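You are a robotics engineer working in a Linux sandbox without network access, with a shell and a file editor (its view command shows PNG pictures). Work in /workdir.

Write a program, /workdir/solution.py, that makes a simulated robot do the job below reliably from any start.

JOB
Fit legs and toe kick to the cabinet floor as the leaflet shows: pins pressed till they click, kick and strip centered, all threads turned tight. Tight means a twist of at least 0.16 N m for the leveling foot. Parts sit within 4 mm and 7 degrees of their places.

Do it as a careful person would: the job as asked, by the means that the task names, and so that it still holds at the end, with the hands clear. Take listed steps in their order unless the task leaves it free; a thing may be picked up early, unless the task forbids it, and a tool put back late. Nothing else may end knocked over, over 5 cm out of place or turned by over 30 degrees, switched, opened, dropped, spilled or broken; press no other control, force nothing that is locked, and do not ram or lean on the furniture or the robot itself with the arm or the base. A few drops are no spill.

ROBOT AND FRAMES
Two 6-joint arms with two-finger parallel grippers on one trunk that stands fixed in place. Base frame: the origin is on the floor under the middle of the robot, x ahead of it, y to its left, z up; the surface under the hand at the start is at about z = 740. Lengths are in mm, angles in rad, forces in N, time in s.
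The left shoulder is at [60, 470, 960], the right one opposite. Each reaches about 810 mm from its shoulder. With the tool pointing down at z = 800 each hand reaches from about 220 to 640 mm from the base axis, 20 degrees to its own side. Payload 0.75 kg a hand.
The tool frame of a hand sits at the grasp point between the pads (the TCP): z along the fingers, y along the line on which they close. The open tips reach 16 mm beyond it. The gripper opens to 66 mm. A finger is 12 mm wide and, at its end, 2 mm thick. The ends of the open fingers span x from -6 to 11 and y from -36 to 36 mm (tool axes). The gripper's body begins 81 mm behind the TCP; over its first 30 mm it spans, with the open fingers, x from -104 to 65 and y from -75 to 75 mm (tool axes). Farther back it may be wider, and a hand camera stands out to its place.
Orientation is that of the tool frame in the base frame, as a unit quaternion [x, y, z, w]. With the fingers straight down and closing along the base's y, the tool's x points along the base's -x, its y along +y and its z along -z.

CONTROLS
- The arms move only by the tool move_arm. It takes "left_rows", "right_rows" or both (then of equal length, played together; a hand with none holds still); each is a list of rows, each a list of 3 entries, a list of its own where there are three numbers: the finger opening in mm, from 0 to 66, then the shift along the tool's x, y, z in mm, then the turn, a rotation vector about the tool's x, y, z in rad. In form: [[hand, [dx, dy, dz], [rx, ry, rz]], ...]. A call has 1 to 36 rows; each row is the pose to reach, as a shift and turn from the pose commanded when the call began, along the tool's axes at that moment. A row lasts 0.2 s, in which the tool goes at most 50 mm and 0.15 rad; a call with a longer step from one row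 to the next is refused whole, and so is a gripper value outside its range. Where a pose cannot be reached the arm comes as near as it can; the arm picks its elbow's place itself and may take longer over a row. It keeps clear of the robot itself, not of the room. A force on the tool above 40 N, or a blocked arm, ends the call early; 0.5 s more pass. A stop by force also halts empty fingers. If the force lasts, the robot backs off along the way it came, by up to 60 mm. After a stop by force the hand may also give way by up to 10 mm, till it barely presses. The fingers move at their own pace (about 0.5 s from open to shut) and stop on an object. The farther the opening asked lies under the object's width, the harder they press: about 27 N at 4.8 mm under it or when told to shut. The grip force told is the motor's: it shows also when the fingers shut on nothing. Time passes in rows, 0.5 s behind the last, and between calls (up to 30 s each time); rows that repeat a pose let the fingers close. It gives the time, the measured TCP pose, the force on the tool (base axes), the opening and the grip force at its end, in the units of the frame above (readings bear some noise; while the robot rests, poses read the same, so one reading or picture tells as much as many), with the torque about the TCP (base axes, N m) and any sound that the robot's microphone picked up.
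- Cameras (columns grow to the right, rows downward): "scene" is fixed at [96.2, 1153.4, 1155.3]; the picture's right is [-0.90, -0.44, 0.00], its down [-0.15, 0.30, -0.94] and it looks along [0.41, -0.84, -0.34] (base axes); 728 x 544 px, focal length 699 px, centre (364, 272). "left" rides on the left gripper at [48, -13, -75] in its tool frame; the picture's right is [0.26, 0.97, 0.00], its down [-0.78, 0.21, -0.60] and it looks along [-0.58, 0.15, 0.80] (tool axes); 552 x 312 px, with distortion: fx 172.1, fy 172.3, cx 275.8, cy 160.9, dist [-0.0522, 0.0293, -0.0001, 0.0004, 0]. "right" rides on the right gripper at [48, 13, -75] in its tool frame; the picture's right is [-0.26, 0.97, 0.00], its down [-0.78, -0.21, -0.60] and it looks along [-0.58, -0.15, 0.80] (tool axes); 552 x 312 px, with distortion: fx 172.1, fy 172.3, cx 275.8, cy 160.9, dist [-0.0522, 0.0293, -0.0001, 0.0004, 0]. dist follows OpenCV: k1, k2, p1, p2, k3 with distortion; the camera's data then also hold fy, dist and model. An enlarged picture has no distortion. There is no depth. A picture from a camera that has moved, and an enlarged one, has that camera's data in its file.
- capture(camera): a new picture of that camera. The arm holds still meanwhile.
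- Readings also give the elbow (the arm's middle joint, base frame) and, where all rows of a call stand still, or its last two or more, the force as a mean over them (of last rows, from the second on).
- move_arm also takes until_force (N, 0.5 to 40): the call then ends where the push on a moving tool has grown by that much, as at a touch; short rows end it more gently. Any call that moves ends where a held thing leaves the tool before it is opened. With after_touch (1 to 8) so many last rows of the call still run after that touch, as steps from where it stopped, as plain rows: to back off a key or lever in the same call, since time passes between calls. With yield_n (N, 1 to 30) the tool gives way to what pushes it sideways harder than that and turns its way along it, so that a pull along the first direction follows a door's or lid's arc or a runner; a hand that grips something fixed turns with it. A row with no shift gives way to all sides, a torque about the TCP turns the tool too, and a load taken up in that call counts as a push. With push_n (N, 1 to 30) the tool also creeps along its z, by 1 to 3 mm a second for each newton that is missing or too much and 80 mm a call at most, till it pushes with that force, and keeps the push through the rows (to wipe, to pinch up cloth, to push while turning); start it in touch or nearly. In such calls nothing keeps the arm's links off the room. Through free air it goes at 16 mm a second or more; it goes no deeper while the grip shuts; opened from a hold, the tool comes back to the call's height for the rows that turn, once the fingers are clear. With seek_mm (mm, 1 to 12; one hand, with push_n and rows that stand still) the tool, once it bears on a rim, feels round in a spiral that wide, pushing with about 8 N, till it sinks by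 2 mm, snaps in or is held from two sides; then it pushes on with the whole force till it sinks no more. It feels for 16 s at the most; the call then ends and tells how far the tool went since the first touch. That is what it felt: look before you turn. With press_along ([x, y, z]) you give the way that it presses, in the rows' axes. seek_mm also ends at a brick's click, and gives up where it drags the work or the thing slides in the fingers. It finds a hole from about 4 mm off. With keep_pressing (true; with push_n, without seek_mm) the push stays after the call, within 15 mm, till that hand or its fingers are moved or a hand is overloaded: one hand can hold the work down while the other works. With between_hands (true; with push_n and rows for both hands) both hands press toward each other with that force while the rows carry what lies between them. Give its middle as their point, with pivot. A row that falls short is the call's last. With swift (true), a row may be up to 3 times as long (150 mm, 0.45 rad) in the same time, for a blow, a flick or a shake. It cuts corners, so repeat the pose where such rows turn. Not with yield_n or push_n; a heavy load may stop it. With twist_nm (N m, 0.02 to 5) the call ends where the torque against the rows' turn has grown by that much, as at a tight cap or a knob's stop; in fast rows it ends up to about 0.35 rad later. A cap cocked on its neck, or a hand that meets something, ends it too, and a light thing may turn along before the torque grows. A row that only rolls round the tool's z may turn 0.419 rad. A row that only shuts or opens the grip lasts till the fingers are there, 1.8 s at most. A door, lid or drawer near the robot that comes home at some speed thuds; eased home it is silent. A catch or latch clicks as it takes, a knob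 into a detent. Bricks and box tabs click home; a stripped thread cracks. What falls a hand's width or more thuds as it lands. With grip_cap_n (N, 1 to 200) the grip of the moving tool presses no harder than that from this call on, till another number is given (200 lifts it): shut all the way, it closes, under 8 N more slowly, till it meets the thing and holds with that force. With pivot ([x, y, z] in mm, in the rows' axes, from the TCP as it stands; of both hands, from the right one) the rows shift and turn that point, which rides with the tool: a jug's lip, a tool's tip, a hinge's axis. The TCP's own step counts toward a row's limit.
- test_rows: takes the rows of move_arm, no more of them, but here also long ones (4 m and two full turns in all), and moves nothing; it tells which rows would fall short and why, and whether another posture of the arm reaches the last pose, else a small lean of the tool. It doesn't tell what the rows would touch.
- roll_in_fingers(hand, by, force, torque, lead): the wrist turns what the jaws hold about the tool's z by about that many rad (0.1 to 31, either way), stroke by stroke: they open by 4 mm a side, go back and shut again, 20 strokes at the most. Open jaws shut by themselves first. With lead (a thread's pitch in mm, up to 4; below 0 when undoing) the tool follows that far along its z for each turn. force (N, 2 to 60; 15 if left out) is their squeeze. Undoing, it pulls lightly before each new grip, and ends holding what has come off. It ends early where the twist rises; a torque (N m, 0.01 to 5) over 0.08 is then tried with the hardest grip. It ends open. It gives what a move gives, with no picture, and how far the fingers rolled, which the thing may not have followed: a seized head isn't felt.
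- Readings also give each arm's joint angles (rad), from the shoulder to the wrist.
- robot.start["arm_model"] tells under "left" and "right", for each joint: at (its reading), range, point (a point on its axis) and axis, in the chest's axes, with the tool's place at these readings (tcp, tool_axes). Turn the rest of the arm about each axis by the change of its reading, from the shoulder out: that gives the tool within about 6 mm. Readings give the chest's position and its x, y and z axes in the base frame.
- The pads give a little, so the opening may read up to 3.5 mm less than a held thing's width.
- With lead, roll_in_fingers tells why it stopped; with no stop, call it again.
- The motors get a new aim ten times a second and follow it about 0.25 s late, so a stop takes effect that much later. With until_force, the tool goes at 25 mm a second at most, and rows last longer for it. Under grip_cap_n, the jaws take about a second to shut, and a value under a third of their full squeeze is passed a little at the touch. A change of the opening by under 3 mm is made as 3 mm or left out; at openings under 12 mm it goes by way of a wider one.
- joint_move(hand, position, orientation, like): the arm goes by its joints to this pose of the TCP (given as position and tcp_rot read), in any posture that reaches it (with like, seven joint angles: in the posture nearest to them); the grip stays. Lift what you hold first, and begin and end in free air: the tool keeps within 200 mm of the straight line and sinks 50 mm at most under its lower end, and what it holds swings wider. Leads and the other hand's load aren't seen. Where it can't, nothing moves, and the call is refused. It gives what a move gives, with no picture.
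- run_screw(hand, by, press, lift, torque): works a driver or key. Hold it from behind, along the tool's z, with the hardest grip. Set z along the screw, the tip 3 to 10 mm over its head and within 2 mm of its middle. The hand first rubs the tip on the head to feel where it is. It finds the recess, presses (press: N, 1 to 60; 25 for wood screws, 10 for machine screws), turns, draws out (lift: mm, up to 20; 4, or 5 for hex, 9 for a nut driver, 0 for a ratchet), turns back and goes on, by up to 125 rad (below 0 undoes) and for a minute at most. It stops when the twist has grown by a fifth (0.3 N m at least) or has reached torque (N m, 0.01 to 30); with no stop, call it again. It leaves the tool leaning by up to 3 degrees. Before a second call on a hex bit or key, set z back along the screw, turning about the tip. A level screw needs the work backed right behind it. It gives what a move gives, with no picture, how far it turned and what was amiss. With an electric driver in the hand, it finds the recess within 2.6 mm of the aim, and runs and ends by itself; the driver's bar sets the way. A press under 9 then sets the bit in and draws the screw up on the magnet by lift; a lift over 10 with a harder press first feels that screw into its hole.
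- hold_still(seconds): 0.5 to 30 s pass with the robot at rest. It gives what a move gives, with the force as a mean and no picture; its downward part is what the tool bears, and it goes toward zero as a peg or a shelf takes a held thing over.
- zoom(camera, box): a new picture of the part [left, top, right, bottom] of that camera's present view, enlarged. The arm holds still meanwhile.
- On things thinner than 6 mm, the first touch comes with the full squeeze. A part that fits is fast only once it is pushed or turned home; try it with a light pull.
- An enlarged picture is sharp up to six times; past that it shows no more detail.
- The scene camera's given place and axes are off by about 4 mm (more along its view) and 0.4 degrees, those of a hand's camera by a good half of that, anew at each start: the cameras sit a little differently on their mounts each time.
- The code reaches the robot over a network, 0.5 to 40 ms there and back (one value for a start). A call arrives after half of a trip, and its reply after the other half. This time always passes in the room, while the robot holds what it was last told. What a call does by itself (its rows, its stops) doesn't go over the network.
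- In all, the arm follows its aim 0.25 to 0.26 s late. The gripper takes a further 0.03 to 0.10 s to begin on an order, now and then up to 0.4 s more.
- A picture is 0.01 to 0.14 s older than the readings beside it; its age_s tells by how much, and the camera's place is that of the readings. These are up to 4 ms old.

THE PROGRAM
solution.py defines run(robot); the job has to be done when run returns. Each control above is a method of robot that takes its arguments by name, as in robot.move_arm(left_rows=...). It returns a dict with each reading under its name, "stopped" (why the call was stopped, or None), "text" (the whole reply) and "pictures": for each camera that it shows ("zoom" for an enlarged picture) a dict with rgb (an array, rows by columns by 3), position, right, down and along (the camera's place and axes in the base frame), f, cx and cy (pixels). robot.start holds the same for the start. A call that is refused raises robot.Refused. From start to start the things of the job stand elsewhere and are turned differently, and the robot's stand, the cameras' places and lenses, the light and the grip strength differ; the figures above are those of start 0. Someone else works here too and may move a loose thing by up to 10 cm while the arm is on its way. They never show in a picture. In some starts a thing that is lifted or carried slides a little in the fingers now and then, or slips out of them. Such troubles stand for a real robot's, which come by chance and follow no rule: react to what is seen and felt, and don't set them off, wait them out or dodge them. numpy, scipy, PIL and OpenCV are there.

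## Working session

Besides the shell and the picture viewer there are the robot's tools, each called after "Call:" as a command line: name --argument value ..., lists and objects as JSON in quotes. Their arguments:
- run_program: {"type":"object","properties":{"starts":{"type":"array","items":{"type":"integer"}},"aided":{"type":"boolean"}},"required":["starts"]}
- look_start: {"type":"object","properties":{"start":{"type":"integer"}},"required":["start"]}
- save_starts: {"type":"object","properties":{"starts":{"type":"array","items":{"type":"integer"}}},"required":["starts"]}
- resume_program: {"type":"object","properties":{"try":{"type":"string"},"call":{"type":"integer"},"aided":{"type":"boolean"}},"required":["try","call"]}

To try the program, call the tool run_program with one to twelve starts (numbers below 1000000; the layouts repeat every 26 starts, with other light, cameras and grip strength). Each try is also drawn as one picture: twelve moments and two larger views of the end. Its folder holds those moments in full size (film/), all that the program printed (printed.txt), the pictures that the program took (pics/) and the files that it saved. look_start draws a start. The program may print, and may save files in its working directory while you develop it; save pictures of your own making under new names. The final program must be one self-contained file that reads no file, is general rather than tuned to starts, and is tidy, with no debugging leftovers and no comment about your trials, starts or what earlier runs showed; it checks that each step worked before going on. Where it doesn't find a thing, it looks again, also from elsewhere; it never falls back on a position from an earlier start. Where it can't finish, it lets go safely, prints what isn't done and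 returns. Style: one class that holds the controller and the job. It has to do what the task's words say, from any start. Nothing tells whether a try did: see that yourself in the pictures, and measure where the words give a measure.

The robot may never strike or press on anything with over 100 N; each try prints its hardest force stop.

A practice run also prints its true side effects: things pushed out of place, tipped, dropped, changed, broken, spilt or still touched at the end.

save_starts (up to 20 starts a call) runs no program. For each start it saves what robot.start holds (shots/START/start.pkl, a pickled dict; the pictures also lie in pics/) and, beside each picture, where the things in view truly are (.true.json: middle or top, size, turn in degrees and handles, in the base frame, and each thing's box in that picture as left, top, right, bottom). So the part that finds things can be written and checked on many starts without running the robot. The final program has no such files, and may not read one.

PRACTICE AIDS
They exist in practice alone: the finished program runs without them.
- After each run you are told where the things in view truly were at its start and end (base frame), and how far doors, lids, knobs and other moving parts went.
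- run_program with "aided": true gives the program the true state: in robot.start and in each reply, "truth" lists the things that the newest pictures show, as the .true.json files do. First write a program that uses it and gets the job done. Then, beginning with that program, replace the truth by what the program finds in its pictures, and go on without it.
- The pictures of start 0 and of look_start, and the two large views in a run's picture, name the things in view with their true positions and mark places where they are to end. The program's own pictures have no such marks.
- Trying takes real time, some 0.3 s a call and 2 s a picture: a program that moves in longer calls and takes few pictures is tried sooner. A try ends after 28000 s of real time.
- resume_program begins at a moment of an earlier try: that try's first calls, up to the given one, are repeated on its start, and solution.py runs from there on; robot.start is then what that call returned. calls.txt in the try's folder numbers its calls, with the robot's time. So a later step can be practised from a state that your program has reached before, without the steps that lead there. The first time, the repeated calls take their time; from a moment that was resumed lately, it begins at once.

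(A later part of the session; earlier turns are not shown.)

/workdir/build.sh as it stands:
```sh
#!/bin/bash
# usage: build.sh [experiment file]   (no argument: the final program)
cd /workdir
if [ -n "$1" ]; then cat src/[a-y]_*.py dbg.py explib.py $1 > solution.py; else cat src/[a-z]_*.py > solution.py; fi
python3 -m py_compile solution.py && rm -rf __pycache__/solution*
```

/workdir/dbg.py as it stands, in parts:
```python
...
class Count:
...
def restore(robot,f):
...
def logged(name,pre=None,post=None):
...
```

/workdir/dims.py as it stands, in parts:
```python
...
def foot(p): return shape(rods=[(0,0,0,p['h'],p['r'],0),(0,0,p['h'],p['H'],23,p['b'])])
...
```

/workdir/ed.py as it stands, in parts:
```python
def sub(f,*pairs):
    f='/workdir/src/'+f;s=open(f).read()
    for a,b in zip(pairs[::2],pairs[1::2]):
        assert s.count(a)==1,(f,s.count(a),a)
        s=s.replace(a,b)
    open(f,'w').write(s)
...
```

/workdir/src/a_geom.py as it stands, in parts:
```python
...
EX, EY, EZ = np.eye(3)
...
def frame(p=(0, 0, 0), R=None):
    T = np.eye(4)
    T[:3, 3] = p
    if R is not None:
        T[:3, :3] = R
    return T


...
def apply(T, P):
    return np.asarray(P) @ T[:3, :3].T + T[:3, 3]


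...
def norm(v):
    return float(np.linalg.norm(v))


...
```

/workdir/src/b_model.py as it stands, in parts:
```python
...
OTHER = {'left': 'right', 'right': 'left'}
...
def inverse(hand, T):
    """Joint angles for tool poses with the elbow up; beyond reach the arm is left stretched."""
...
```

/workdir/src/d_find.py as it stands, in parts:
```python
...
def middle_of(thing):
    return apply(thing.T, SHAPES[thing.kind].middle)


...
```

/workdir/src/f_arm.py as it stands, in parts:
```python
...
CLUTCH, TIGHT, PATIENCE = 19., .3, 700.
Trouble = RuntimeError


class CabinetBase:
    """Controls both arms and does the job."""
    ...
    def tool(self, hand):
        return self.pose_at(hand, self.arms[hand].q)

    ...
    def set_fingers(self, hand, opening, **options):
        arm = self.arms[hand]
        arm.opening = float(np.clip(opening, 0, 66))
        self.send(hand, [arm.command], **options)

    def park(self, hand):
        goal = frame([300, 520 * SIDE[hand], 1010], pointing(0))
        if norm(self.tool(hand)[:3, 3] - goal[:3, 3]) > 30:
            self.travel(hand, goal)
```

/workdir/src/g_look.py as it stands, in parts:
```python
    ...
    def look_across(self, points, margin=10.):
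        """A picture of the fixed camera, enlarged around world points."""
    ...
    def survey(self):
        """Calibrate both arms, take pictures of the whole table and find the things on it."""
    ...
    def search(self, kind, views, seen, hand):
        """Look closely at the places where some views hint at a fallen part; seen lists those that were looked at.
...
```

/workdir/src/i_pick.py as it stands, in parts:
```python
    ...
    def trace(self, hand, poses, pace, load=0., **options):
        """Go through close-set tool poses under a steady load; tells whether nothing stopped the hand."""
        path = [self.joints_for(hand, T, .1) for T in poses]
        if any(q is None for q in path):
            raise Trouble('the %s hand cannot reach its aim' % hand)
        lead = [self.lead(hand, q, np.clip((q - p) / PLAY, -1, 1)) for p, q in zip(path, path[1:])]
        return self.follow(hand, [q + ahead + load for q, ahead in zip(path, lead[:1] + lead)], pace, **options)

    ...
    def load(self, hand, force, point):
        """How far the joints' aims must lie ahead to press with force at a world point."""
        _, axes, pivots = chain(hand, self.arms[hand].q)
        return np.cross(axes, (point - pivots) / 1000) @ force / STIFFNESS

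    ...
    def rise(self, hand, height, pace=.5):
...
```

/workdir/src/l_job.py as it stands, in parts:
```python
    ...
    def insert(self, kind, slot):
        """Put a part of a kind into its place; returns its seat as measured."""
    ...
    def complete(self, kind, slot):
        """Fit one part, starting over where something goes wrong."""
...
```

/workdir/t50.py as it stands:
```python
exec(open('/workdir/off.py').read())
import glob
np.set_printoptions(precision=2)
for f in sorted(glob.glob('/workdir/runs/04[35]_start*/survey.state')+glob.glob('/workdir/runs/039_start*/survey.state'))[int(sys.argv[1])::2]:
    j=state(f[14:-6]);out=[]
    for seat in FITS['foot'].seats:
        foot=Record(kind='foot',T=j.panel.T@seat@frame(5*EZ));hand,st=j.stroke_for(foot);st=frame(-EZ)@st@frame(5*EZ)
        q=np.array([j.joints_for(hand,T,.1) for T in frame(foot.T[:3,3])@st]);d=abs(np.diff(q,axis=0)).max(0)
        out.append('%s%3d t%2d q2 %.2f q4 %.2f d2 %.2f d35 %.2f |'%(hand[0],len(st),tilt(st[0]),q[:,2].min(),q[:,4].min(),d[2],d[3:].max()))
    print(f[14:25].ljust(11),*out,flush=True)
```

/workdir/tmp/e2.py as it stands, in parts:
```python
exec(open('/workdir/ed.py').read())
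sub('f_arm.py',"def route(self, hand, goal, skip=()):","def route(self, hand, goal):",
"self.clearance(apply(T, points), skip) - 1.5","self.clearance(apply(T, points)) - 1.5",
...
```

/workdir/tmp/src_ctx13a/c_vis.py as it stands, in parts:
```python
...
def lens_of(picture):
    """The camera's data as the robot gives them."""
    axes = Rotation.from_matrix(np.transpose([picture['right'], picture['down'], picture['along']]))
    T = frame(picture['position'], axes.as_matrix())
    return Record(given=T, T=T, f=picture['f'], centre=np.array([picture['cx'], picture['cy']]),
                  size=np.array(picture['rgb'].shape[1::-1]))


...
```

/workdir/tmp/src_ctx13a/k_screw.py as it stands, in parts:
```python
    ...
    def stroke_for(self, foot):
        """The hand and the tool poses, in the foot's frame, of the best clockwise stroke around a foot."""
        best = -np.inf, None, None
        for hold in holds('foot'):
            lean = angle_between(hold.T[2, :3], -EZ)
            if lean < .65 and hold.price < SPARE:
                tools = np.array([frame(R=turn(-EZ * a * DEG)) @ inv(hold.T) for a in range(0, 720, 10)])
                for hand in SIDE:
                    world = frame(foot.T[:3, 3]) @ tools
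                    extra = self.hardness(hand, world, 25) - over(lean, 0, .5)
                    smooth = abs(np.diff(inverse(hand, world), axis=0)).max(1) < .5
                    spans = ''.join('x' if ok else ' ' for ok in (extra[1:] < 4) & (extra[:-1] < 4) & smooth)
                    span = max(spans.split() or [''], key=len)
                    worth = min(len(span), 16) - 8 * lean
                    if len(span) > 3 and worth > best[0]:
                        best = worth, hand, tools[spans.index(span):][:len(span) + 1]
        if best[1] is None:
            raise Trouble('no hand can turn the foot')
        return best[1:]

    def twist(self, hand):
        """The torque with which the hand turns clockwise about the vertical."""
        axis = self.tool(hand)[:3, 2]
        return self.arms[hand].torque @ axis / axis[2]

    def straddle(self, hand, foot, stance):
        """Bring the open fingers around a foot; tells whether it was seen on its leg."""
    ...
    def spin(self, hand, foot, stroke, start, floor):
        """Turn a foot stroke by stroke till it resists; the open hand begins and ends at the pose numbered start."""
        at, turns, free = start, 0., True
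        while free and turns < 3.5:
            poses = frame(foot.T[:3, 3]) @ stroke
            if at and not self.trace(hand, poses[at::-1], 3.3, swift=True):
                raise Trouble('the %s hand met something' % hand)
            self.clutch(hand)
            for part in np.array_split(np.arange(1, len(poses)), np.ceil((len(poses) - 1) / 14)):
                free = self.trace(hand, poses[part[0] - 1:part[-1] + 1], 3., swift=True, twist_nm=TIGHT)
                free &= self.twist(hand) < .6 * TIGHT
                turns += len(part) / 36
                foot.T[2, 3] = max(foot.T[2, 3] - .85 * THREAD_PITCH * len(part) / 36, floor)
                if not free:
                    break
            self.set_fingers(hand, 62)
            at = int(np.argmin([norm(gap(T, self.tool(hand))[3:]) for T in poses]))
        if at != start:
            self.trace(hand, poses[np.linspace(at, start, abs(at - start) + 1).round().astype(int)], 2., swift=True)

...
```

```bash
cd /workdir; cat > tmp/edit4.py <<'E'
from ed import sub,swap
sub('k_screw.py','''smooth = abs(np.diff(inverse(hand, world), axis=0)).max(1) < .5
''','''smooth = (abs(np.diff(inverse(hand, world), axis=0)) < STROKE_STEPS).all(1)
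''','''        at, turns, free = start, 0., True
''','''        at, turns, free = start, 0., True
        pace = 3. if stroke[0, 2, 2] < -.99 else LEANING_PACE
''','poses[at::-1], 3.3, swift','poses[at::-1], 1.1 * pace, swift','part[-1] + 1], 3., swift','part[-1] + 1], pace, swift',
'.astype(int)], 2., swift','.astype(int)], .7 * pace, swift')
sub('f_arm.py','''Trouble = RuntimeError
''','''# How far each joint may move (rad) while a stroke turns a foot by ten degrees.
STROKE_STEPS = np.array([.1, .07, .12, .3, .12, .35])
LEANING_PACE = 1.7
Trouble = RuntimeError
''')
E
PYTHONPATH=. python3 tmp/edit4.py; (python3 t50.py 0 > tmp/la0.txt 2>&1 &  python3 t50.py 1 > tmp/la1.txt 2>&1; wait); cat tmp/la?.txt | sort | cut -d'|' -f2 | sort | uniq | grep -v "t 0"; ls shots | tr '\n' ' '
cat > tmp/exp_spin.py <<'E'
logged('search',None,lambda j,r,*a:log('SEARCH',r.score,r.worth,*((middle_of(r),r.T[2,:3]) if r.score else ())))
logged('doubt',lambda j,t:log('DOUBT',t.kind,middle_of(t)))
WATCH=[None]
_send2=CabinetBase.send
def _s2(j,hand,poses,**o):
    c=j.clock;r=_send2(j,hand,poses,**o);a=j.arms[hand]
    if WATCH[0] is not None:
        log('    send',sys._getframe(1).f_code.co_name,len(poses),r,'dt',float(j.clock-c),'w',float(a.width),'grip',a.reply[hand+'_grasp_force'],'tcp',j.tool(hand)[:3,3]-WATCH[0],'read-cmd',g6(a.read,poses[-1]),'q2',float(a.q[2]),'F',a.force,'tw',float(j.twist(hand)))
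    return r
CabinetBase.send=_s2
def peek(j,seat):
    v=j.look_across(apply(seat,[[-60,-60,-100],[60,60,60]]),10);log('    peek',_n[0])
def run(robot):
    global STROKE_STEPS,LEANING_PACE
    n=75
    for k in (23,25,49,70,51,101):
        s=pickle.load(open('/workdir/shots/%d/start.pkl'%k,'rb'))
        if norm(lens_of(s['pictures']['scene']).given-lens_of(robot.start['pictures']['scene']).given)<.01: n=k
    log('case',n);CAP[0]=430
    if n in (23,49,25):
        STROKE_STEPS=np.full(6,.5);LEANING_PACE=3.
    if n in (23,25,51):
        j=restore(robot,'%s_start%d/survey'%('045' if n==51 else '043',n));j.busy=None;_n[0]=0;SHOW[0]=1
        for a in j.arms.values(): a.synced=False;a.command=a.read;a.trim*=0;a.opening=66.
        j.park('left');j.park('right')
    else:
        j=CabinetBase(Count(robot));j.survey()
    if n==70:
        for slot in range(4): j.complete('socket',slot)
        return
    for kind in ('socket','pin','leg','clip'): j.complete(kind,1)
    j.busy=None;j.deadline=1e9
    seat=j.insert('foot',1);foot=j.busy;WATCH[0]=seat[:3,3]
    hand,stroke=j.stroke_for(foot)
    stroke,start=frame(-EZ)@stroke@frame(5*EZ),max(len(stroke)//2-2,0)
    j.park(OTHER[hand])
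    if not j.straddle(hand,foot,stroke[start]): return
    j.spin(hand,foot,stroke,start,seat[2,3]);peek(j,seat)
    for m in (1,2,3,4,6,8):
        j.rise(hand,35)
        if not j.straddle(hand,foot,stroke[start]): peek(j,seat);log('GONE');return
        if _n[0]>CAP[0]-25: return
        poses=frame(foot.T[:3,3])@stroke
        log('UNDO',len(poses)-m)
        j.trace(hand,poses[start:],1.);j.set_fingers(hand,0,grip_cap_n=200)
        j.trace(hand,poses[:m-1:-1] if m else poses[::-1],1.);j.set_fingers(hand,62)
        j.trace(hand,poses[np.linspace(m,start,abs(m-start)+2).round().astype(int)],1.)
        j.spin(hand,foot,stroke,start,seat[2,3]);peek(j,seat)
E
```

```text
 l 11 t15 q2 0.53 q4 1.18 d2 0.12 d35 0.20 
 l 11 t15 q2 0.54 q4 1.18 d2 0.11 d35 0.20 
 l 11 t15 q2 0.64 q4 1.16 d2 0.09 d35 0.21 
 l 13 t10 q2 0.56 q4 1.28 d2 0.08 d35 0.19 
 l 14 t10 q2 0.52 q4 1.32 d2 0.09 d35 0.19 
 l 14 t15 q2 0.63 q4 1.15 d2 0.11 d35 0.21 
 l 15 t10 q2 0.58 q4 1.24 d2 0.09 d35 0.19 
 l 16 t10 q2 0.53 q4 1.28 d2 0.10 d35 0.19 
 r 11 t15 q2 0.61 q4 1.18 d2 0.10 d35 0.21 
 r 12 t10 q2 0.52 q4 1.33 d2 0.08 d35 0.19 
 r 12 t10 q2 0.53 q4 1.33 d2 0.08 d35 0.19 
 r 12 t15 q2 0.57 q4 1.21 d2 0.12 d35 0.21 
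 r 16 t10 q2 0.55 q4 1.29 d2 0.10 d35 0.19 
 r 18 t 5 q2 0.55 q4 1.37 d2 0.05 d35 0.18 
0 1 10 11 12 13 14 15 16 17 18 19 2 20 21 22 3 34 37 38 39 4 48 49 5 50 6 66 69 7 70 8 9 
```

Call:
save_starts --starts '[23,25,51,101]'

```text
shots/23: start.pkl, pics/000_scene.true.json, pics/000_right.true.json, pics/000_left.true.json
shots/25: start.pkl, pics/000_scene.true.json, pics/000_right.true.json, pics/000_left.true.json
shots/51: start.pkl, pics/000_scene.true.json, pics/000_right.true.json, pics/000_left.true.json
shots/101: start.pkl, pics/000_scene.true.json, pics/000_right.true.json, pics/000_left.true.json
```

```bash
cd /workdir; ./build.sh tmp/exp_spin.py && echo ok
```

```text
ok
```

Call:
run_program --starts '[23,49,25,51,101,70]'

```text
start 23: the program ran to its end; ended at 492 s after 302 calls; force stops 0; side effects: none; picture: runs/050_start23/film.png
truly, at the start (base frame, mm): cabinet floor panel middle [404.0, 126.0, 749.0], turned -85.0 degrees; leg socket middle [374.0, 396.0, 757.0], turned 160.0 degrees; square leg middle [427.0, -126.0, 791.0], turned 36.0 degrees; leg socket middle [328.0, 649.0, 757.0], turned -42.0 degrees; square leg middle [303.0, -254.0, 791.0], turned -40.0 degrees; leg socket middle [666.0, 423.0, 757.0], turned -125.0 degrees; square leg middle [660.0, -136.0, 791.0], turned -144.0 degrees; leg socket middle [694.0, 574.0, 757.0], turned 116.0 degrees; square leg middle [470.0, -221.0, 791.0], turned -36.0 degrees; toe kick clip middle [529.0, 660.0, 754.0], turned 77.0 degrees; toe kick clip middle [516.0, 436.0, 754.0], turned -159.0 degrees; toe kick middle [674.0, 147.0, 786.0], turned -96.0 degrees; sealing strip middle [604.0, 104.0, 748.0], turned -89.0 degrees; locking pin middle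 [517.0, 363.0, 748.0], turned -136.0 degrees; leveling foot middle [659.0, -291.0, 752.0], turned 152.0 degrees; locking pin middle [306.0, 480.0, 748.0], turned 58.0 degrees
truly, at the end (base frame, mm): cabinet floor panel middle [403.0, 127.0, 749.0], turned -86.0 degrees; leg socket middle [374.0, 396.0, 757.0], turned 160.0 degrees; square leg middle [470.0, -19.0, 813.0], turned 6.0 degrees; leg socket middle [328.0, 649.0, 757.0], turned -42.0 degrees; square leg middle [303.0, -254.0, 791.0], turned -40.0 degrees; leg socket middle [468.0, -2.0, 766.0], turned 96.0 degrees; square leg middle [660.0, -136.0, 791.0], turned -144.0 degrees; leg socket middle [694.0, 574.0, 757.0], turned 116.0 degrees; square leg middle [470.0, -221.0, 791.0], turned -36.0 degrees; toe kick clip middle [529.0, 660.0, 754.0], turned 77.0 degrees; toe kick clip middle [483.0, -17.0, 798.0], turned -84.0 degrees; toe kick middle [674.0, 147.0, 786.0], turned -96.0 degrees; sealing strip middle [604.0, 104.0, 748.0], turned -89.0 degrees; locking pin middle [466.0, 25.0, 761.0], turned 80.0 degrees; leveling foot middle [659.0, -291.0, 752.0], turned 152.0 degrees; locking pin middle [306.0, 480.0, 748.0], turned 58.0 degrees

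start 49: the program ran to its end; ended at 623 s after 367 calls; force stops 0; side effects: none; picture: runs/050_start49/film.png
truly, at the start (base frame, mm): cabinet floor panel middle [404.0, 126.0, 749.0], turned -85.0 degrees; leg socket middle [374.0, 396.0, 757.0], turned 160.0 degrees; square leg middle [427.0, -126.0, 791.0], turned 36.0 degrees; leg socket middle [328.0, 649.0, 757.0], turned -42.0 degrees; square leg middle [303.0, -254.0, 791.0], turned -40.0 degrees; leg socket middle [666.0, 423.0, 757.0], turned -125.0 degrees; square leg middle [660.0, -136.0, 791.0], turned -144.0 degrees; leg socket middle [694.0, 574.0, 757.0], turned 116.0 degrees; square leg middle [470.0, -221.0, 791.0], turned -36.0 degrees; toe kick clip middle [529.0, 660.0, 754.0], turned 77.0 degrees; toe kick clip middle [516.0, 436.0, 754.0], turned -159.0 degrees; toe kick middle [674.0, 147.0, 786.0], turned -96.0 degrees; sealing strip middle [604.0, 104.0, 748.0], turned -89.0 degrees; locking pin middle [517.0, 363.0, 748.0], turned -136.0 degrees; leveling foot middle [659.0, -291.0, 752.0], turned 152.0 degrees; locking pin middle [306.0, 480.0, 748.0], turned 58.0 degrees
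truly, at the end (base frame, mm): cabinet floor panel middle [400.0, 124.0, 749.0], turned -87.0 degrees; leg socket middle [374.0, 396.0, 757.0], turned 160.0 degrees; square leg middle [463.0, -23.0, 813.0], turned 5.0 degrees; leg socket middle [328.0, 649.0, 757.0], turned -42.0 degrees; square leg middle [303.0, -254.0, 791.0], turned -40.0 degrees; leg socket middle [462.0, -5.0, 766.0], turned 94.0 degrees; square leg middle [660.0, -136.0, 791.0], turned -144.0 degrees; leg socket middle [694.0, 574.0, 757.0], turned 116.0 degrees; square leg middle [470.0, -221.0, 791.0], turned -36.0 degrees; toe kick clip middle [529.0, 660.0, 754.0], turned 77.0 degrees; toe kick clip middle [477.0, -22.0, 798.0], turned -85.0 degrees; toe kick middle [674.0, 147.0, 786.0], turned -96.0 degrees; sealing strip middle [604.0, 104.0, 748.0], turned -89.0 degrees; locking pin middle [461.0, 21.0, 761.0], turned 79.0 degrees; locking pin middle [306.0, 480.0, 748.0], turned 58.0 degrees; leveling foot middle [463.0, -23.0, 864.0], turned 130.0 degrees

start 25: the program ran to its end; ended at 490 s after 304 calls; force stops 0; side effects: none; picture: runs/050_start25/film.png
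truly, at the start (base frame, mm): cabinet floor panel middle [426.0, 111.0, 749.0], turned -89.0 degrees; leg socket middle [345.0, 359.0, 757.0], turned 168.0 degrees; square leg middle [392.0, -188.0, 791.0], turned -76.0 degrees; leg socket middle [339.0, 450.0, 757.0], turned -11.0 degrees; square leg middle [497.0, -149.0, 791.0], turned -33.0 degrees; leg socket middle [464.0, 341.0, 757.0], turned -3.0 degrees; square leg middle [410.0, -412.0, 791.0], turned 82.0 degrees; leg socket middle [438.0, 435.0, 757.0], turned -87.0 degrees; square leg middle [373.0, -299.0, 791.0], turned -12.0 degrees; toe kick clip middle [681.0, 364.0, 754.0], turned 166.0 degrees; toe kick clip middle [562.0, 591.0, 754.0], turned 132.0 degrees; toe kick middle [679.0, 74.0, 786.0], turned -99.0 degrees; sealing strip middle [594.0, 143.0, 748.0], turned -93.0 degrees; locking pin middle [272.0, 529.0, 748.0], turned 101.0 degrees; leveling foot middle [454.0, -268.0, 752.0], turned 17.0 degrees; locking pin middle [295.0, 619.0, 748.0], turned -91.0 degrees
truly, at the end (base frame, mm): cabinet floor panel middle [425.0, 110.0, 749.0], turned -89.0 degrees; leg socket middle [345.0, 359.0, 757.0], turned 168.0 degrees; square leg middle [392.0, -188.0, 791.0], turned -76.0 degrees; leg socket middle [339.0, 450.0, 757.0], turned -11.0 degrees; square leg middle [497.0, -149.0, 791.0], turned -33.0 degrees; leg socket middle [464.0, 341.0, 757.0], turned -3.0 degrees; square leg middle [410.0, -412.0, 791.0], turned 82.0 degrees; leg socket middle [481.0, -22.0, 766.0], turned 89.0 degrees; square leg middle [481.0, -40.0, 813.0], turned -91.0 degrees; toe kick clip middle [681.0, 364.0, 754.0], turned 166.0 degrees; toe kick clip middle [494.0, -40.0, 798.0], turned -92.0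 degrees; toe kick middle [679.0, 74.0, 786.0], turned -99.0 degrees; sealing strip middle [594.0, 143.0, 748.0], turned -93.0 degrees; locking pin middle [481.0, 4.0, 762.0], turned 73.0 degrees; leveling foot middle [481.0, -40.0, 864.0], turned 15.0 degrees; locking pin middle [295.0, 619.0, 748.0], turned -91.0 degrees

start 51: the program ran to its end; ended at 489 s after 300 calls; force stops 0; side effects: none; picture: runs/050_start51/film.png
truly, at the start (base frame, mm): cabinet floor panel middle [426.0, 111.0, 749.0], turned -89.0 degrees; leg socket middle [345.0, 359.0, 757.0], turned 168.0 degrees; square leg middle [392.0, -188.0, 791.0], turned -76.0 degrees; leg socket middle [339.0, 450.0, 757.0], turned -11.0 degrees; square leg middle [497.0, -149.0, 791.0], turned -33.0 degrees; leg socket middle [464.0, 341.0, 757.0], turned -3.0 degrees; square leg middle [410.0, -412.0, 791.0], turned 82.0 degrees; leg socket middle [438.0, 435.0, 757.0], turned -87.0 degrees; square leg middle [373.0, -299.0, 791.0], turned -12.0 degrees; toe kick clip middle [681.0, 364.0, 754.0], turned 166.0 degrees; toe kick clip middle [562.0, 591.0, 754.0], turned 132.0 degrees; toe kick middle [679.0, 74.0, 786.0], turned -99.0 degrees; sealing strip middle [594.0, 143.0, 748.0], turned -93.0 degrees; locking pin middle [272.0, 529.0, 748.0], turned 101.0 degrees; leveling foot middle [454.0, -268.0, 752.0], turned 17.0 degrees; locking pin middle [295.0, 619.0, 748.0], turned -91.0 degrees
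truly, at the end (base frame, mm): cabinet floor panel middle [426.0, 111.0, 749.0], turned -89.0 degrees; leg socket middle [345.0, 359.0, 757.0], turned 168.0 degrees; square leg middle [482.0, -39.0, 813.0], turned -90.0 degrees; leg socket middle [339.0, 450.0, 757.0], turned -11.0 degrees; square leg middle [497.0, -149.0, 791.0], turned -33.0 degrees; leg socket middle [464.0, 341.0, 757.0], turned -3.0 degrees; square leg middle [410.0, -412.0, 791.0], turned 82.0 degrees; leg socket middle [482.0, -21.0, 766.0], turned 90.0 degrees; square leg middle [373.0, -299.0, 791.0], turned -12.0 degrees; toe kick clip middle [681.0, 364.0, 754.0], turned 166.0 degrees; toe kick clip middle [496.0, -39.0, 798.0], turned -90.0 degrees; toe kick middle [679.0, 74.0, 786.0], turned -99.0 degrees; sealing strip middle [594.0, 143.0, 748.0], turned -93.0 degrees; locking pin middle [482.0, 6.0, 762.0], turned 75.0 degrees; leveling foot middle [454.0, -268.0, 752.0], turned 17.0 degrees; locking pin middle [295.0, 619.0, 748.0], turned -91.0 degrees

start 101: the program ran to its end; ended at 628 s after 373 calls; force stops 0; side effects: none; picture: runs/050_start101/film.png
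truly, at the start (base frame, mm): cabinet floor panel middle [404.0, 126.0, 749.0], turned -85.0 degrees; leg socket middle [374.0, 396.0, 757.0], turned 160.0 degrees; square leg middle [427.0, -126.0, 791.0], turned 36.0 degrees; leg socket middle [328.0, 649.0, 757.0], turned -42.0 degrees; square leg middle [303.0, -254.0, 791.0], turned -40.0 degrees; leg socket middle [666.0, 423.0, 757.0], turned -125.0 degrees; square leg middle [660.0, -136.0, 791.0], turned -144.0 degrees; leg socket middle [694.0, 574.0, 757.0], turned 116.0 degrees; square leg middle [470.0, -221.0, 791.0], turned -36.0 degrees; toe kick clip middle [529.0, 660.0, 754.0], turned 77.0 degrees; toe kick clip middle [516.0, 436.0, 754.0], turned -159.0 degrees; toe kick middle [674.0, 147.0, 786.0], turned -96.0 degrees; sealing strip middle [604.0, 104.0, 748.0], turned -89.0 degrees; locking pin middle [517.0, 363.0, 748.0], turned -136.0 degrees; leveling foot middle [659.0, -291.0, 752.0], turned 152.0 degrees; locking pin middle [306.0, 480.0, 748.0], turned 58.0 degrees
truly, at the end (base frame, mm): cabinet floor panel middle [404.0, 126.0, 749.0], turned -86.0 degrees; leg socket middle [374.0, 396.0, 757.0], turned 160.0 degrees; square leg middle [470.0, -20.0, 813.0], turned 4.0 degrees; leg socket middle [328.0, 649.0, 757.0], turned -42.0 degrees; square leg middle [303.0, -254.0, 791.0], turned -40.0 degrees; leg socket middle [469.0, -2.0, 766.0], turned 94.0 degrees; square leg middle [660.0, -136.0, 791.0], turned -144.0 degrees; leg socket middle [694.0, 574.0, 757.0], turned 116.0 degrees; square leg middle [470.0, -221.0, 791.0], turned -36.0 degrees; toe kick clip middle [529.0, 660.0, 754.0], turned 77.0 degrees; toe kick clip middle [484.0, -19.0, 798.0], turned -86.0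 degrees; toe kick middle [674.0, 147.0, 786.0], turned -96.0 degrees; sealing strip middle [604.0, 104.0, 748.0], turned -89.0 degrees; locking pin middle [467.0, 24.0, 762.0], turned -167.0 degrees; leveling foot middle [659.0, -291.0, 752.0], turned 152.0 degrees; locking pin middle [306.0, 480.0, 748.0], turned 58.0 degrees
A clip is not where it was; looking for it.

start 70: the program ran to its end; ended at 312 s after 194 calls; force stops 0; side effects: none; picture: runs/050_start70/film.png
truly, at the start (base frame, mm): cabinet floor panel middle [415.0, 100.0, 749.0], turned -90.0 degrees; leg socket middle [307.0, 358.0, 757.0], turned 91.0 degrees; square leg middle [455.0, -171.0, 791.0], turned 165.0 degrees; leg socket middle [342.0, 452.0, 757.0], turned -5.0 degrees; square leg middle [537.0, -181.0, 791.0], turned 158.0 degrees; leg socket middle [565.0, 370.0, 757.0], turned 123.0 degrees; square leg middle [418.0, -412.0, 791.0], turned 78.0 degrees; leg socket middle [697.0, 246.0, 757.0], turned -89.0 degrees; square leg middle [664.0, -185.0, 791.0], turned 84.0 degrees; toe kick clip middle [341.0, 635.0, 754.0], turned 146.0 degrees; toe kick clip middle [508.0, 617.0, 754.0], turned 61.0 degrees; toe kick middle [643.0, 73.0, 786.0], turned -90.0 degrees; sealing strip middle [582.0, 118.0, 748.0], turned -90.0 degrees; locking pin middle [680.0, 448.0, 748.0], turned 6.0 degrees; leveling foot middle [582.0, -295.0, 752.0], turned -4.0 degrees; locking pin middle [638.0, 528.0, 748.0], turned 141.0 degrees
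truly, at the end (base frame, mm): cabinet floor panel middle [415.0, 100.0, 749.0], turned -90.0 degrees; leg socket middle [330.0, 233.0, 766.0], turned -90.0 degrees; square leg middle [455.0, -171.0, 791.0], turned 165.0 degrees; leg socket middle [470.0, 232.0, 766.0], turned -90.0 degrees; square leg middle [537.0, -181.0, 791.0], turned 158.0 degrees; leg socket middle [470.0, -32.0, 766.0], turned 90.0 degrees; square leg middle [418.0, -412.0, 791.0], turned 78.0 degrees; leg socket middle [330.0, -33.0, 766.0], turned 90.0 degrees; square leg middle [664.0, -185.0, 791.0], turned 84.0 degrees; toe kick clip middle [341.0, 635.0, 754.0], turned 146.0 degrees; toe kick clip middle [508.0, 617.0, 754.0], turned 61.0 degrees; toe kick middle [643.0, 73.0, 786.0], turned -90.0 degrees; sealing strip middle [582.0, 118.0, 748.0], turned -90.0 degrees; locking pin middle [680.0, 448.0, 748.0], turned 6.0 degrees; leveling foot middle [582.0, -295.0, 752.0], turned -4.0 degrees; locking pin middle [638.0, 528.0, 748.0], turned 141.0 degrees
```

```bash
cd /workdir; grep -E "send|UNDO|GONE|stroke|TEXT|TROUBLE|peek" runs/050_start49/log.txt | sed -n '/stroke/,$p' | cut -c1-190 | head -75
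```

```text
[1071 #219] stroke right 15 30
[1074 #220]     send follow 7 True dt 2.1 w 60.0 grip 0.1 tcp [-2.5 -1.8 68.8] read-cmd [ -2.4  -2.  -24.3  -2.1   1.9   0.1] q2 1.14 F [ 9.2  8.6 -1.7] tw 0.03
[1077 #221]     send follow 3 True dt 1.1 w 60.0 grip 0.0 tcp [-3.  -3.  62.3] read-cmd [-0.6 -3.7 -4.5 -0.5  0.6 -0.2] q2 1.19 F [1.1 1.  2.4] tw 0.03
[1081 #223]     send follow 4 True dt 1.5 w 60.0 grip 0.3 tcp [ 0.8  0.6 25.8] read-cmd [-2.4 -0.6 -4.6 -0.4  0.6  0.2] q2 1.19 F [0.7 0.5 2.5] tw 0.06
[1085 #224]     send follow 6 True dt 1.8 w 60.0 grip 0.0 tcp [-1.  -0.4 24.3] read-cmd [-1.1 -2.9 -6.2 -0.8  0.4  0. ] q2 1.21 F [-1.8 -2.1  2.1] tw 0.01
[1088 #225]     send follow 6 True dt 1.8 w 60.0 grip 0.1 tcp [ 0.9 -0.6 25.5] read-cmd [-0.  -3.1 -6.4 -0.8  0.6 -0. ] q2 1.2 F [-3.6 -2.4  0.8] tw -0.02
[1091 #226]     send follow 4 True dt 1.3 w 60.0 grip 0.0 tcp [ 1.   0.3 27.8] read-cmd [-2.7 -0.8 -9.4 -1.1  0.9 -0.4] q2 0.5 F [-12.8  -8.3  -0.5] tw -0.03
[1097 #227]     send set_fingers 1 True dt 2.0 w 44.1 grip 19.2 tcp [ 1.3  0.3 28.7] read-cmd [-2.4 -0.8 -8.5 -0.8  0.6  0.1] q2 0.49 F [-7.4 -5.5  0.8] tw -0.02
[1113 #228]     send follow 9 True dt 2.8 w 44.1 grip 19.2 tcp [ 3.  -2.9 28.6] read-cmd [ 1.7 -6.8 -8.6 -1.4  0.9  0.6] q2 0.65 F [ -8.1 -13.3   1.3] tw 0.13
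[1118 #229]     send set_fingers 1 True dt 1.3 w 61.9 grip 0.0 tcp [ 3.1 -2.8 28.5] read-cmd [ 1.8 -6.7 -8.7 -1.6  1.   0.4] q2 0.64 F [1.7 2.7 0.4] tw 0.0
[1123 #230]     send follow 8 True dt 2.2 w 61.9 grip 0.1 tcp [ 1.7 -0.5 27.9] read-cmd [-2.  -1.6 -8.7 -1.1  0.6 -0.3] q2 0.5 F [-12.   -9.7  -0.4] tw -0.01
[1129 #231]     send set_fingers 1 True dt 1.6 w 44.5 grip 19.5 tcp [ 1.7  0.1 28.8] read-cmd [-2.  -1.  -7.8 -0.5  0.7  0.1] q2 0.5 F [-4.3 -3.   2.1] tw 0.01
[1144 #232]     send follow 9 True dt 2.7 w 44.5 grip 19.3 tcp [ 4.  -3.8 28.7] read-cmd [ 2.7 -7.7 -7.8 -1.7  1.   0.4] q2 0.63 F [ -8.3 -13.3   1.8] tw 0.15
[1151 #233]     send set_fingers 1 True dt 1.8 w 62.3 grip 0.2 tcp [ 3.9 -3.7 28.6] read-cmd [ 2.6 -7.6 -7.9 -1.8  1.1  0.2] q2 0.62 F [2.5 3.5 0.6] tw 0.01
[1155 #234]     send follow 8 True dt 2.2 w 62.3 grip 0.1 tcp [ 1.1  0.  26.1] read-cmd [-2.6 -1.1 -9.8 -0.8  0.7 -0.1] q2 0.52 F [-11.2  -9.1  -0.1] tw -0.06
[1161 #235]     send set_fingers 1 True dt 1.5 w 44.1 grip 19.2 tcp [ 1.6  0.  26.7] read-cmd [-2.1 -1.1 -9.2 -0.8  0.7  0.2] q2 0.5 F [-8.5 -6.   0.4] tw -0.0
[1175 #236]     send follow 9 True dt 2.4 w 43.7 grip 19.2 tcp [ 3.2 -2.8 26.1] read-cmd [ 1.8 -6.7 -9.8 -1.5  1.   0.6] q2 0.65 F [ -8.5 -13.9   0.5] tw 0.1
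[1182 #237]     send set_fingers 1 True dt 1.7 w 61.9 grip 0.1 tcp [ 3.1 -2.9 26. ] read-cmd [ 1.7 -6.8 -9.9 -1.6  1.   0.5] q2 0.64 F [2.9 4.2 0.7] tw 0.0
[1187 #238]     send follow 8 True dt 2.2 w 61.9 grip 0.0 tcp [ 1.4 -0.6 25.7] read-cmd [-2.3 -1.7 -9.5 -1.1  0.6 -0.1] q2 0.51 F [-13.3 -10.8  -0.9] tw -0.0
[1193 #239]     send set_fingers 1 True dt 1.8 w 44.1 grip 19.5 tcp [ 1.3  0.4 26.5] read-cmd [-2.4 -0.7 -8.7 -0.9  0.8  0.1] q2 0.49 F [-7.7 -5.7  0.9] tw 0.0
[1209 #240]     send follow 9 True dt 2.7 w 44.1 grip 19.4 tcp [ 3.  -3.2 25.9] read-cmd [ 1.6 -7.1 -9.3 -1.6  1.   0.7] q2 0.65 F [ -8.2 -13.7   0.7] tw 0.2
[1216 #241]     send set_fingers 1 True dt 1.8 w 61.9 grip 0.0 tcp [ 2.9 -3.2 25.8] read-cmd [ 1.5 -7.1 -9.4 -1.7  1.1  0.5] q2 0.64 F [2.5 3.5 0.6] tw -0.0
[1220 #242]     send follow 8 True dt 2.3 w 61.9 grip 0.2 tcp [ 1.  -0.4 26.3] read-cmd [-3.5 -2.6 -8.5 -0.9  0.6  0. ] q2 1.2 F [-8.4 -7.6 -0.7] tw 0.02
[1222 #243]     peek 243
[1225 #244]     send follow 4 True dt 1.4 w 61.9 grip 0.1 tcp [ 0.7  0.1 60.6] read-cmd [ -4.2  -2.7 -29.7  -2.    2.3   0.4] q2 1.15 F [ 2.1  2.4 -4.6] tw -0.03
[1226 #245]     send follow 2 True dt 0.9 w 61.9 grip 0.1 tcp [-0.3 -1.2 63.6] read-cmd [ -2.7  -3.  -27.1  -1.9   1.8   0.2] q2 1.14 F [ 0.   0.1 -3.7] tw -0.03
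[1229 #246]     send follow 4 True dt 1.4 w 61.9 grip 0.1 tcp [ 0.2  0.6 59.9] read-cmd [ 0.1 -1.8 -4.6 -0.5  0.6 -0.4] q2 1.16 F [0.7 0.4 2.3] tw 0.04
[1233 #248]     send follow 4 True dt 1.4 w 61.9 grip 0.1 tcp [-1.8 -1.3 23. ] read-cmd [-2.9  0.3 -4.7 -0.5  0.8  0.3] q2 1.22 F [0.8 0.5 2.6] tw 0.06
[1233 #248] UNDO 14
[1240 #249]     send follow 15 True dt 3.6 w 61.9 grip 0.2 tcp [-2.4  0.8 23.7] read-cmd [ -2.8  -2.3 -10.1  -0.7   0.8   0.2] q2 0.68 F [ -8.6 -12.6  -0.5] tw 0.0
[1247 #250]     send set_fingers 1 True dt 1.5 w 44.1 grip 33.2 tcp [-2.   1.  24.4] read-cmd [-2.4 -2.1 -9.4 -0.9  0.8 -0.1] q2 0.66 F [ -8.6 -13.4  -0.1] tw -0.0
[1277 #251]     send follow 21 True dt 4.7 w 44.1 grip 33.5 tcp [-1.1 -0.5 24.9] read-cmd [-4.2 -0.6 -7.9 -1.   1.2 -0.7] q2 0.79 F [-12.6  -9.2   1.3] tw -0.2
[1286 #252]     send set_fingers 1 True dt 1.6 w 61.9 grip 0.1 tcp [-1.2 -0.6 24.8] read-cmd [-4.3 -0.7 -8.  -1.   1.3 -0.6] q2 0.79 F [3.2 2.5 0.8] tw -0.03
[1291 #253]     send follow 8 True dt 2.2 w 61.9 grip 0.2 tcp [-1.3 -1.4 21. ] read-cmd [ -2.3  -2.9 -24.9  -2.    1.9   0.2] q2 1.22 F [10.7  8.4 -2.5] tw -0.06
[1293 #254]     send follow 4 True dt 1.3 w 61.9 grip 0.0 tcp [ 1.1 -0.6 23.7] read-cmd [-1.7 -0.6 -9.1 -1.1  0.8 -0.2] q2 0.52 F [-12.8  -9.3  -0.8] tw -0.03
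[1298 #255]     send set_fingers 1 True dt 1.6 w 42.9 grip 16.3 tcp [ 0.8  0.1 23.8] read-cmd [-2.   0.1 -9.  -1.   0.9  0.3] q2 0.5 F [-8.  -5.8  0.4] tw 0.03
[1312 #256]     send follow 9 True dt 2.3 w 42.9 grip 16.3 tcp [-0.  -1.4 23.1] read-cmd [ -0.5  -4.5 -10.7  -1.2   1.2   0.7] q2 0.67 F [ -8.1 -13.8  -0.1] tw 0.08
[1321 #257]     send set_fingers 1 True dt 1.8 w 61.9 grip 0.0 tcp [-0.  -1.5 23.1] read-cmd [ -0.5  -4.6 -10.7  -1.2   1.2   0.4] q2 0.67 F [0.7 0.7 0.2] tw -0.02
[1325 #258]     send follow 8 True dt 2.2 w 61.9 grip 0.1 tcp [ 1.3 -0.7 22.4] read-cmd [-1.5 -0.7 -9.8 -1.   0.7 -0.2] q2 0.53 F [-11.8  -9.7   0.3] tw -0.01
[1331 #259]     send set_fingers 1 True dt 1.5 w 42.9 grip 16.3 tcp [ 1.1 -0.3 22.5] read-cmd [-1.7 -0.3 -9.7 -1.   0.8  0.1] q2 0.51 F [-7.4 -5.3  0.2] tw 0.03
[1347 #260]     send follow 9 True dt 2.9 w 42.9 grip 16.4 tcp [-0.6 -1.5 21.7] read-cmd [ -1.1  -4.6 -11.5  -1.4   1.1   0.2] q2 0.67 F [ -9.  -15.6   0.8] tw 0.1
[1352 #261]     send set_fingers 1 True dt 1.3 w 61.9 grip 0.0 tcp [-0.5 -1.6 21.3] read-cmd [ -1.   -4.7 -11.9  -1.4   1.    0.3] q2 0.67 F [4.8 7.9 1.6] tw -0.04
[1357 #262]     send follow 8 True dt 2.2 w 61.9 grip 0.2 tcp [ 0.7 -1.3 22. ] read-cmd [-2.2 -1.3 -9.5 -1.   0.6 -0.2] q2 0.55 F [-11.9  -8.5  -0.8] tw -0.02
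[1362 #263]     send set_fingers 1 True dt 1.5 w 43.3 grip 16.3 tcp [ 1.1 -1.4 22.5] read-cmd [-1.8 -1.5 -9.  -0.8  0.6  0. ] q2 0.54 F [-6.8 -4.9  0.2] tw -0.0
[1377 #264]     send follow 9 True dt 2.8 w 43.3 grip 16.3 tcp [ 0.8 -1.8 21.8] read-cmd [  0.3  -4.9 -10.7  -1.4   1.2   0.5] q2 0.67 F [ -8.1 -13.4  -0.1] tw 0.09
[1384 #265]     send set_fingers 1 True dt 1.8 w 62.3 grip 0.0 tcp [ 0.8 -1.7 21.9] read-cmd [  0.3  -4.8 -10.6  -1.3   1.2   0.4] q2 0.66 F [-3.2 -4.8 -0.4] tw 0.0
[1388 #266]     send follow 8 True dt 2.1 w 62.3 grip 0.0 tcp [-0.2 -1.6 20.6] read-cmd [ -3.1  -1.6 -10.3  -1.    0.9  -0.4] q2 0.56 F [-12.4  -9.6  -0.4] tw -0.01
[1393 #267]     send set_fingers 1 True dt 1.6 w 42.9 grip 17.0 tcp [ 0.  -1.1 20.3] read-cmd [ -2.9  -1.1 -10.6  -1.    0.9   0.1] q2 0.54 F [-4.8 -3.6  1.1] tw 0.0
[1409 #268]     send follow 9 True dt 2.8 w 42.9 grip 16.7 tcp [-0.9 -0.7 19.9] read-cmd [ -1.4  -3.8 -12.   -1.1   1.3   0.4] q2 0.67 F [ -8.2 -12.    1. ] tw 0.0
[1417 #269]     send set_fingers 1 True dt 1.7 w 61.9 grip 0.0 tcp [-0.8 -0.5 20.1] read-cmd [ -1.3  -3.6 -11.8  -1.1   1.3   0.3] q2 0.67 F [-5.7 -8.9 -1.1] tw -0.04
[1421 #270]     send follow 8 True dt 2.2 w 61.9 grip 0.1 tcp [ 0.4 -1.2 20.8] read-cmd [-2.5 -1.2 -9.5 -1.1  0.6 -0.1] q2 0.55 F [-13.1  -8.9   0.1] tw -0.01
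[1427 #271]     send set_fingers 1 True dt 1.6 w 42.9 grip 16.4 tcp [ 0.6 -0.9 20.6] read-cmd [-2.3 -1.  -9.7 -0.9  0.9  0.3] q2 0.53 F [-5.6 -4.1  1.6] tw -0.02
[1444 #272] TEXT move_arm stopped in row 9 (right hand): the torque grew by the amount asked; the commanded pose is now the measured one
[1444 #272]     send follow 9 False dt 3.0 w 41.4 grip 18.8 tcp [ 4.2 -2.1 19.8] read-cmd [  3.9  -5.6 -11.6  -2.7   1.   10.1] q2 0.81 F [ 8.7 11.7  4.6] tw -0.03
[1452 #273]     send set_fingers 1 True dt 1.8 w 62.3 grip 0.1 tcp [ 4.4 -2.1 20.1] read-cmd [ -3.3  -2.7 -17.2  -1.3   1.5  -0.2] q2 0.81 F [-3.3 -5.2 -0.1] tw -0.06
[1456 #274]     send follow 7 True dt 1.9 w 62.3 grip 0.1 tcp [-1.4 -3.2 17.2] read-cmd [ -4.5  -3.7 -12.8  -0.7   1.4  -0.1] q2 1.23 F [-7.5 -6.1 -0.6] tw 0.05
[1457 #275]     peek 275
[1460 #276]     send follow 4 True dt 1.4 w 62.3 grip 0.1 tcp [-2.6 -2.9 47.3] read-cmd [ -5.5  -2.2 -32.1  -2.    2.9   0.6] q2 1.19 F [ 1.5  1.6 -5.4] tw -0.04
[1462 #278]     send follow 2 True dt 1.0 w 62.3 grip 0.1 tcp [-1.4 -3.3 57.1] read-cmd [ -2.6  -3.7 -29.6  -2.2   2.3   0.2] q2 1.15 F [ 1.7  1.3 -4.8] tw -0.05
[1465 #279]     send follow 4 True dt 1.3 w 62.3 grip 0.0 tcp [-1.  -1.3 55.6] read-cmd [ 0.2 -2.2 -5.  -0.8  0.4 -0.3] q2 1.18 F [1.8 0.  3.3] tw 0.04
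[1469 #281]     send follow 4 True dt 1.4 w 62.3 grip 0.0 tcp [-3.1 -2.  20.2] read-cmd [-3.3 -0.1 -5.5 -0.7  0.2  0.1] q2 1.24 F [0.8 0.2 2.6] tw 0.03
[1469 #281] UNDO 13
[1477 #282]     send follow 15 True dt 3.6 w 62.3 grip 0.0 tcp [-2.  -2.  20.8] read-cmd [-1.1 -3.2 -9.8 -0.7  1.1  0.1] q2 0.68 F [ -8.6 -13.   -0.7] tw 0.0
[1485 #283]     send set_fingers 1 True dt 1.5 w 43.3 grip 33.2 tcp [-2.4 -1.8 21.1] read-cmd [-1.5 -3.  -9.5 -0.9  1.2 -0.2] q2 0.67 F [ -8.7 -13.4   0. ] tw -0.05
[1508 #284]     send follow 19 True dt 4.3 w 43.3 grip 33.0 tcp [ 0.3 -3.3 21.7] read-cmd [-1.9 -3.1 -9.9 -1.1  0.5  0.1] q2 0.95 F [-9.9 -7.3  0.1] tw 0.09
[1514 #285]     send set_fingers 1 True dt 1.8 w 62.3 grip 0.1 tcp [ 0.5 -3.4 21.7] read-cmd [-1.7 -3.2 -9.9 -1.1  0.4  0.2] q2 0.95 F [-3.5 -2.9 -0.6] tw -0.03
[1516 #286]     send follow 6 True dt 1.8 w 62.3 grip 0.1 tcp [-2.6 -2.2 19.7] read-cmd [ -3.   -3.5 -24.2  -1.8   1.9   0.4] q2 1.22 F [ 9.7  8.5 -2.8] tw -0.03
[1519 #287]     send follow 4 True dt 1.3 w 62.3 grip 0.0 tcp [-1.2 -1.7 22.2] read-cmd [-2.6 -0.7 -9.6 -0.9  0.7 -0.2] q2 0.56 F [-11.8  -9.5  -0.4] tw 0.01
[1525 #288]     send set_fingers 1 True dt 1.8 w 43.7 grip 20.0 tcp [-0.9 -1.7 22.6] read-cmd [-2.3 -0.7 -9.2 -0.9  0.7 -0.1] q2 0.56 F [-3.6 -2.5  0.7] tw -0.03
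[1542 #289] TEXT move_arm stopped in row 9 (right hand): the torque grew by the amount asked; the commanded pose is now the measured one
[1542 #289]     send follow 9 False dt 3.1 w 42.6 grip 18.7 tcp [ 2.4 -3.6 21. ] read-cmd [ 3.3 -5.  -9.7 -2.4  1.1  4.1] q2 0.7 F [ 7.9 13.1  4.2] tw 0.07
[1548 #290]     send set_fingers 1 True dt 1.8 w 62.3 grip 0.0 tcp [ 2.5 -3.4 21.3] read-cmd [ -2.9  -1.2 -16.7  -1.4   0.8   0.3] q2 0.7 F [-6.5 -9.4 -1.4] tw -0.05
[1552 #291]     send follow 8 True dt 2.1 w 62.3 grip 0.1 tcp [-2.7 -2.9 18.8] read-cmd [ -5.2  -3.1 -12.   -0.6   0.4  -0.2] q2 1.25 F [-7.9 -6.4  0.1] tw 0.05
[1554 #292]     peek 292
[1556 #293]     send follow 4 True dt 1.4 w 62.3 grip 0.1 tcp [-2.8 -3.1 50.6] read-cmd [ -4.4  -3.  -31.1  -1.9   1.9  -0.1] q2 1.21 F [ 1.   1.  -4.6] tw -0.01
```

```bash
cd /workdir; for s in 23 49 25 51 101; do echo == $s; grep -E "stroke|GONE|TROUBLE" runs/050_start$s/log.txt; grep -E "send" runs/050_start$s/log.txt | grep -E "send (set_fingers|follow)" | python3 -c "
import sys,re
import numpy as np
z=[];o=[];w=[]
for l in sys.stdin:
    m=re.search(r'send (\w+) (\d+) (\w+) dt ([\d.]+) w ([\d.]+) grip ([-\d.]+) tcp \[(.*?)\]',l)
    t=np.array(m.group(7).split(),float);W=float(m.group(5))
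    if W<55: w.append(W);z.append(t)
    if m.group(1)=='set_fingers' and W>55: o.append(float(m.group(4)))
print('gripping tcp min',np.min(z,0),'max',np.max(z,0),'w',min(w),max(w));print('open dt',o)
"; done; grep -E "PICK|fit socket" runs/050_start70/log.txt | head -12 | cut -c1-170
```

```text
== 23
[ 729 #153] stroke right 15 30
gripping tcp min [-1.8 -3.7 19.8] max [ 3.6  1.1 27.9] w 41.0 44.4
open dt [1.3, 0.9, 1.4, 1.7, 1.3, 1.4, 1.3, 1.4, 1.3, 0.9, 1.3, 1.4, 1.8, 1.3, 1.8, 1.8, 1.7, 0.9, 1.8, 1.1]
== 49
[1071 #219] stroke right 15 30
gripping tcp min [-5.  -3.8 19.8] max [ 4.2  1.  28.8] w 41.4 44.5
open dt [1.3, 1.8, 1.7, 1.8, 1.6, 1.8, 1.3, 1.8, 1.7, 1.8, 1.8, 1.8, 1.8, 1.3, 1.8, 1.8, 1.4, 1.3, 1.4, 1.4]
== 25
[ 676 #147] stroke right 16 25
gripping tcp min [-2.9 -4.1 17.6] max [ 3.6  0.2 26.2] w 41.4 44.1
open dt [2.0, 1.6, 1.6, 1.8, 1.8, 1.8, 2.2, 1.8, 1.8, 1.4, 1.8, 1.4, 1.2, 1.8, 0.9, 1.8, 1.3, 1.4, 0.9, 0.9]
== 51
[ 632 #144] stroke right 12 10
gripping tcp min [-1.4 -1.1 17.9] max [ 3.1  3.2 25.8] w 41.8 43.3
open dt [1.1, 1.4, 1.3, 1.4, 1.4, 1.4, 1.3, 1.3, 1.4, 1.1, 1.4, 1.8, 1.4, 0.9, 0.9, 1.3, 1.0, 1.3, 0.9, 1.3, 0.9, 1.8]
== 101
[1073 #218] stroke right 11 15
gripping tcp min [-1.9 -1.6 16.1] max [ 2.5  1.4 27.6] w 41.0 43.5
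open dt [1.3, 1.3, 1.3, 1.4, 1.8, 1.3, 1.7, 1.7, 1.4, 1.7, 1.5, 1.8, 1.5, 1.7, 1.8, 1.8, 1.8, 1.8, 1.7, 1.7, 0.9, 1.8, 1.3]
[ 405 #78] PICK socket [349. 455. 758.] left cost 0.07 last True tilt 0 0 swing [0. 0. 0.] w 36.9 to [474. 245. 758.]
[ 415 #81]   fit socket 0.75 336 [ 1.2 -2.8 -1.7 -0.1 -0.  -0.5] sd [1 1 2 2 1 1]
[ 415 #81]   fit socket 0.47 335 [-0.3  0.2  1.7  1.9 -0.5  0.1] sd [1 1 3 3 2 2]
[ 415 #81]   fit socket 0.5 243 [-4.9  0.3 -2.   0.6 10.1 -0.3] sd [3 1 4 3 4 2]
[ 415 #81]   fit socket 0.48 297 [-0.4 -0.4  1.8  0.5 -0.3  0.1] sd [1 1 3 3 3 2]
[ 427 #85]   fit socket 0.76 280 [ 0.   0.1  0.1  0.1  0.3 -0.2] sd [1 1 1 2 1 1]
[ 446 #88]   fit socket 0.7 280 [ 0.  -0.  -0.1 -0.   0.  -0.1] sd [1 1 2 3 1 1]
[ 454 #91]   fit socket 0.73 279 [ 0.2 -0.6  0.9  0.1 -0.   0.2] sd [5 5 4 1 2 2]
[ 474 #98]   fit socket 0.78 309 [-0.5  0.8 -1.4 -0.1  0.2  0. ] sd [1 1 2 2 2 1]
[ 474 #98]   fit socket 0.58 289 [-0.1 -0.  -0.1 -0.   0.2 -0.1] sd [1 2 2 4 2 2]
[ 474 #98]   fit socket 0.64 232 [-0.   0.1  0.1  0.2 -0.1 -0. ] sd [1 2 3 4 3 2]
[ 474 #98]   fit socket 0.44 295 [-0.6  0.7  3.5 -0.7 -1.2  0.1] sd [1 1 3 2 4 2]
```

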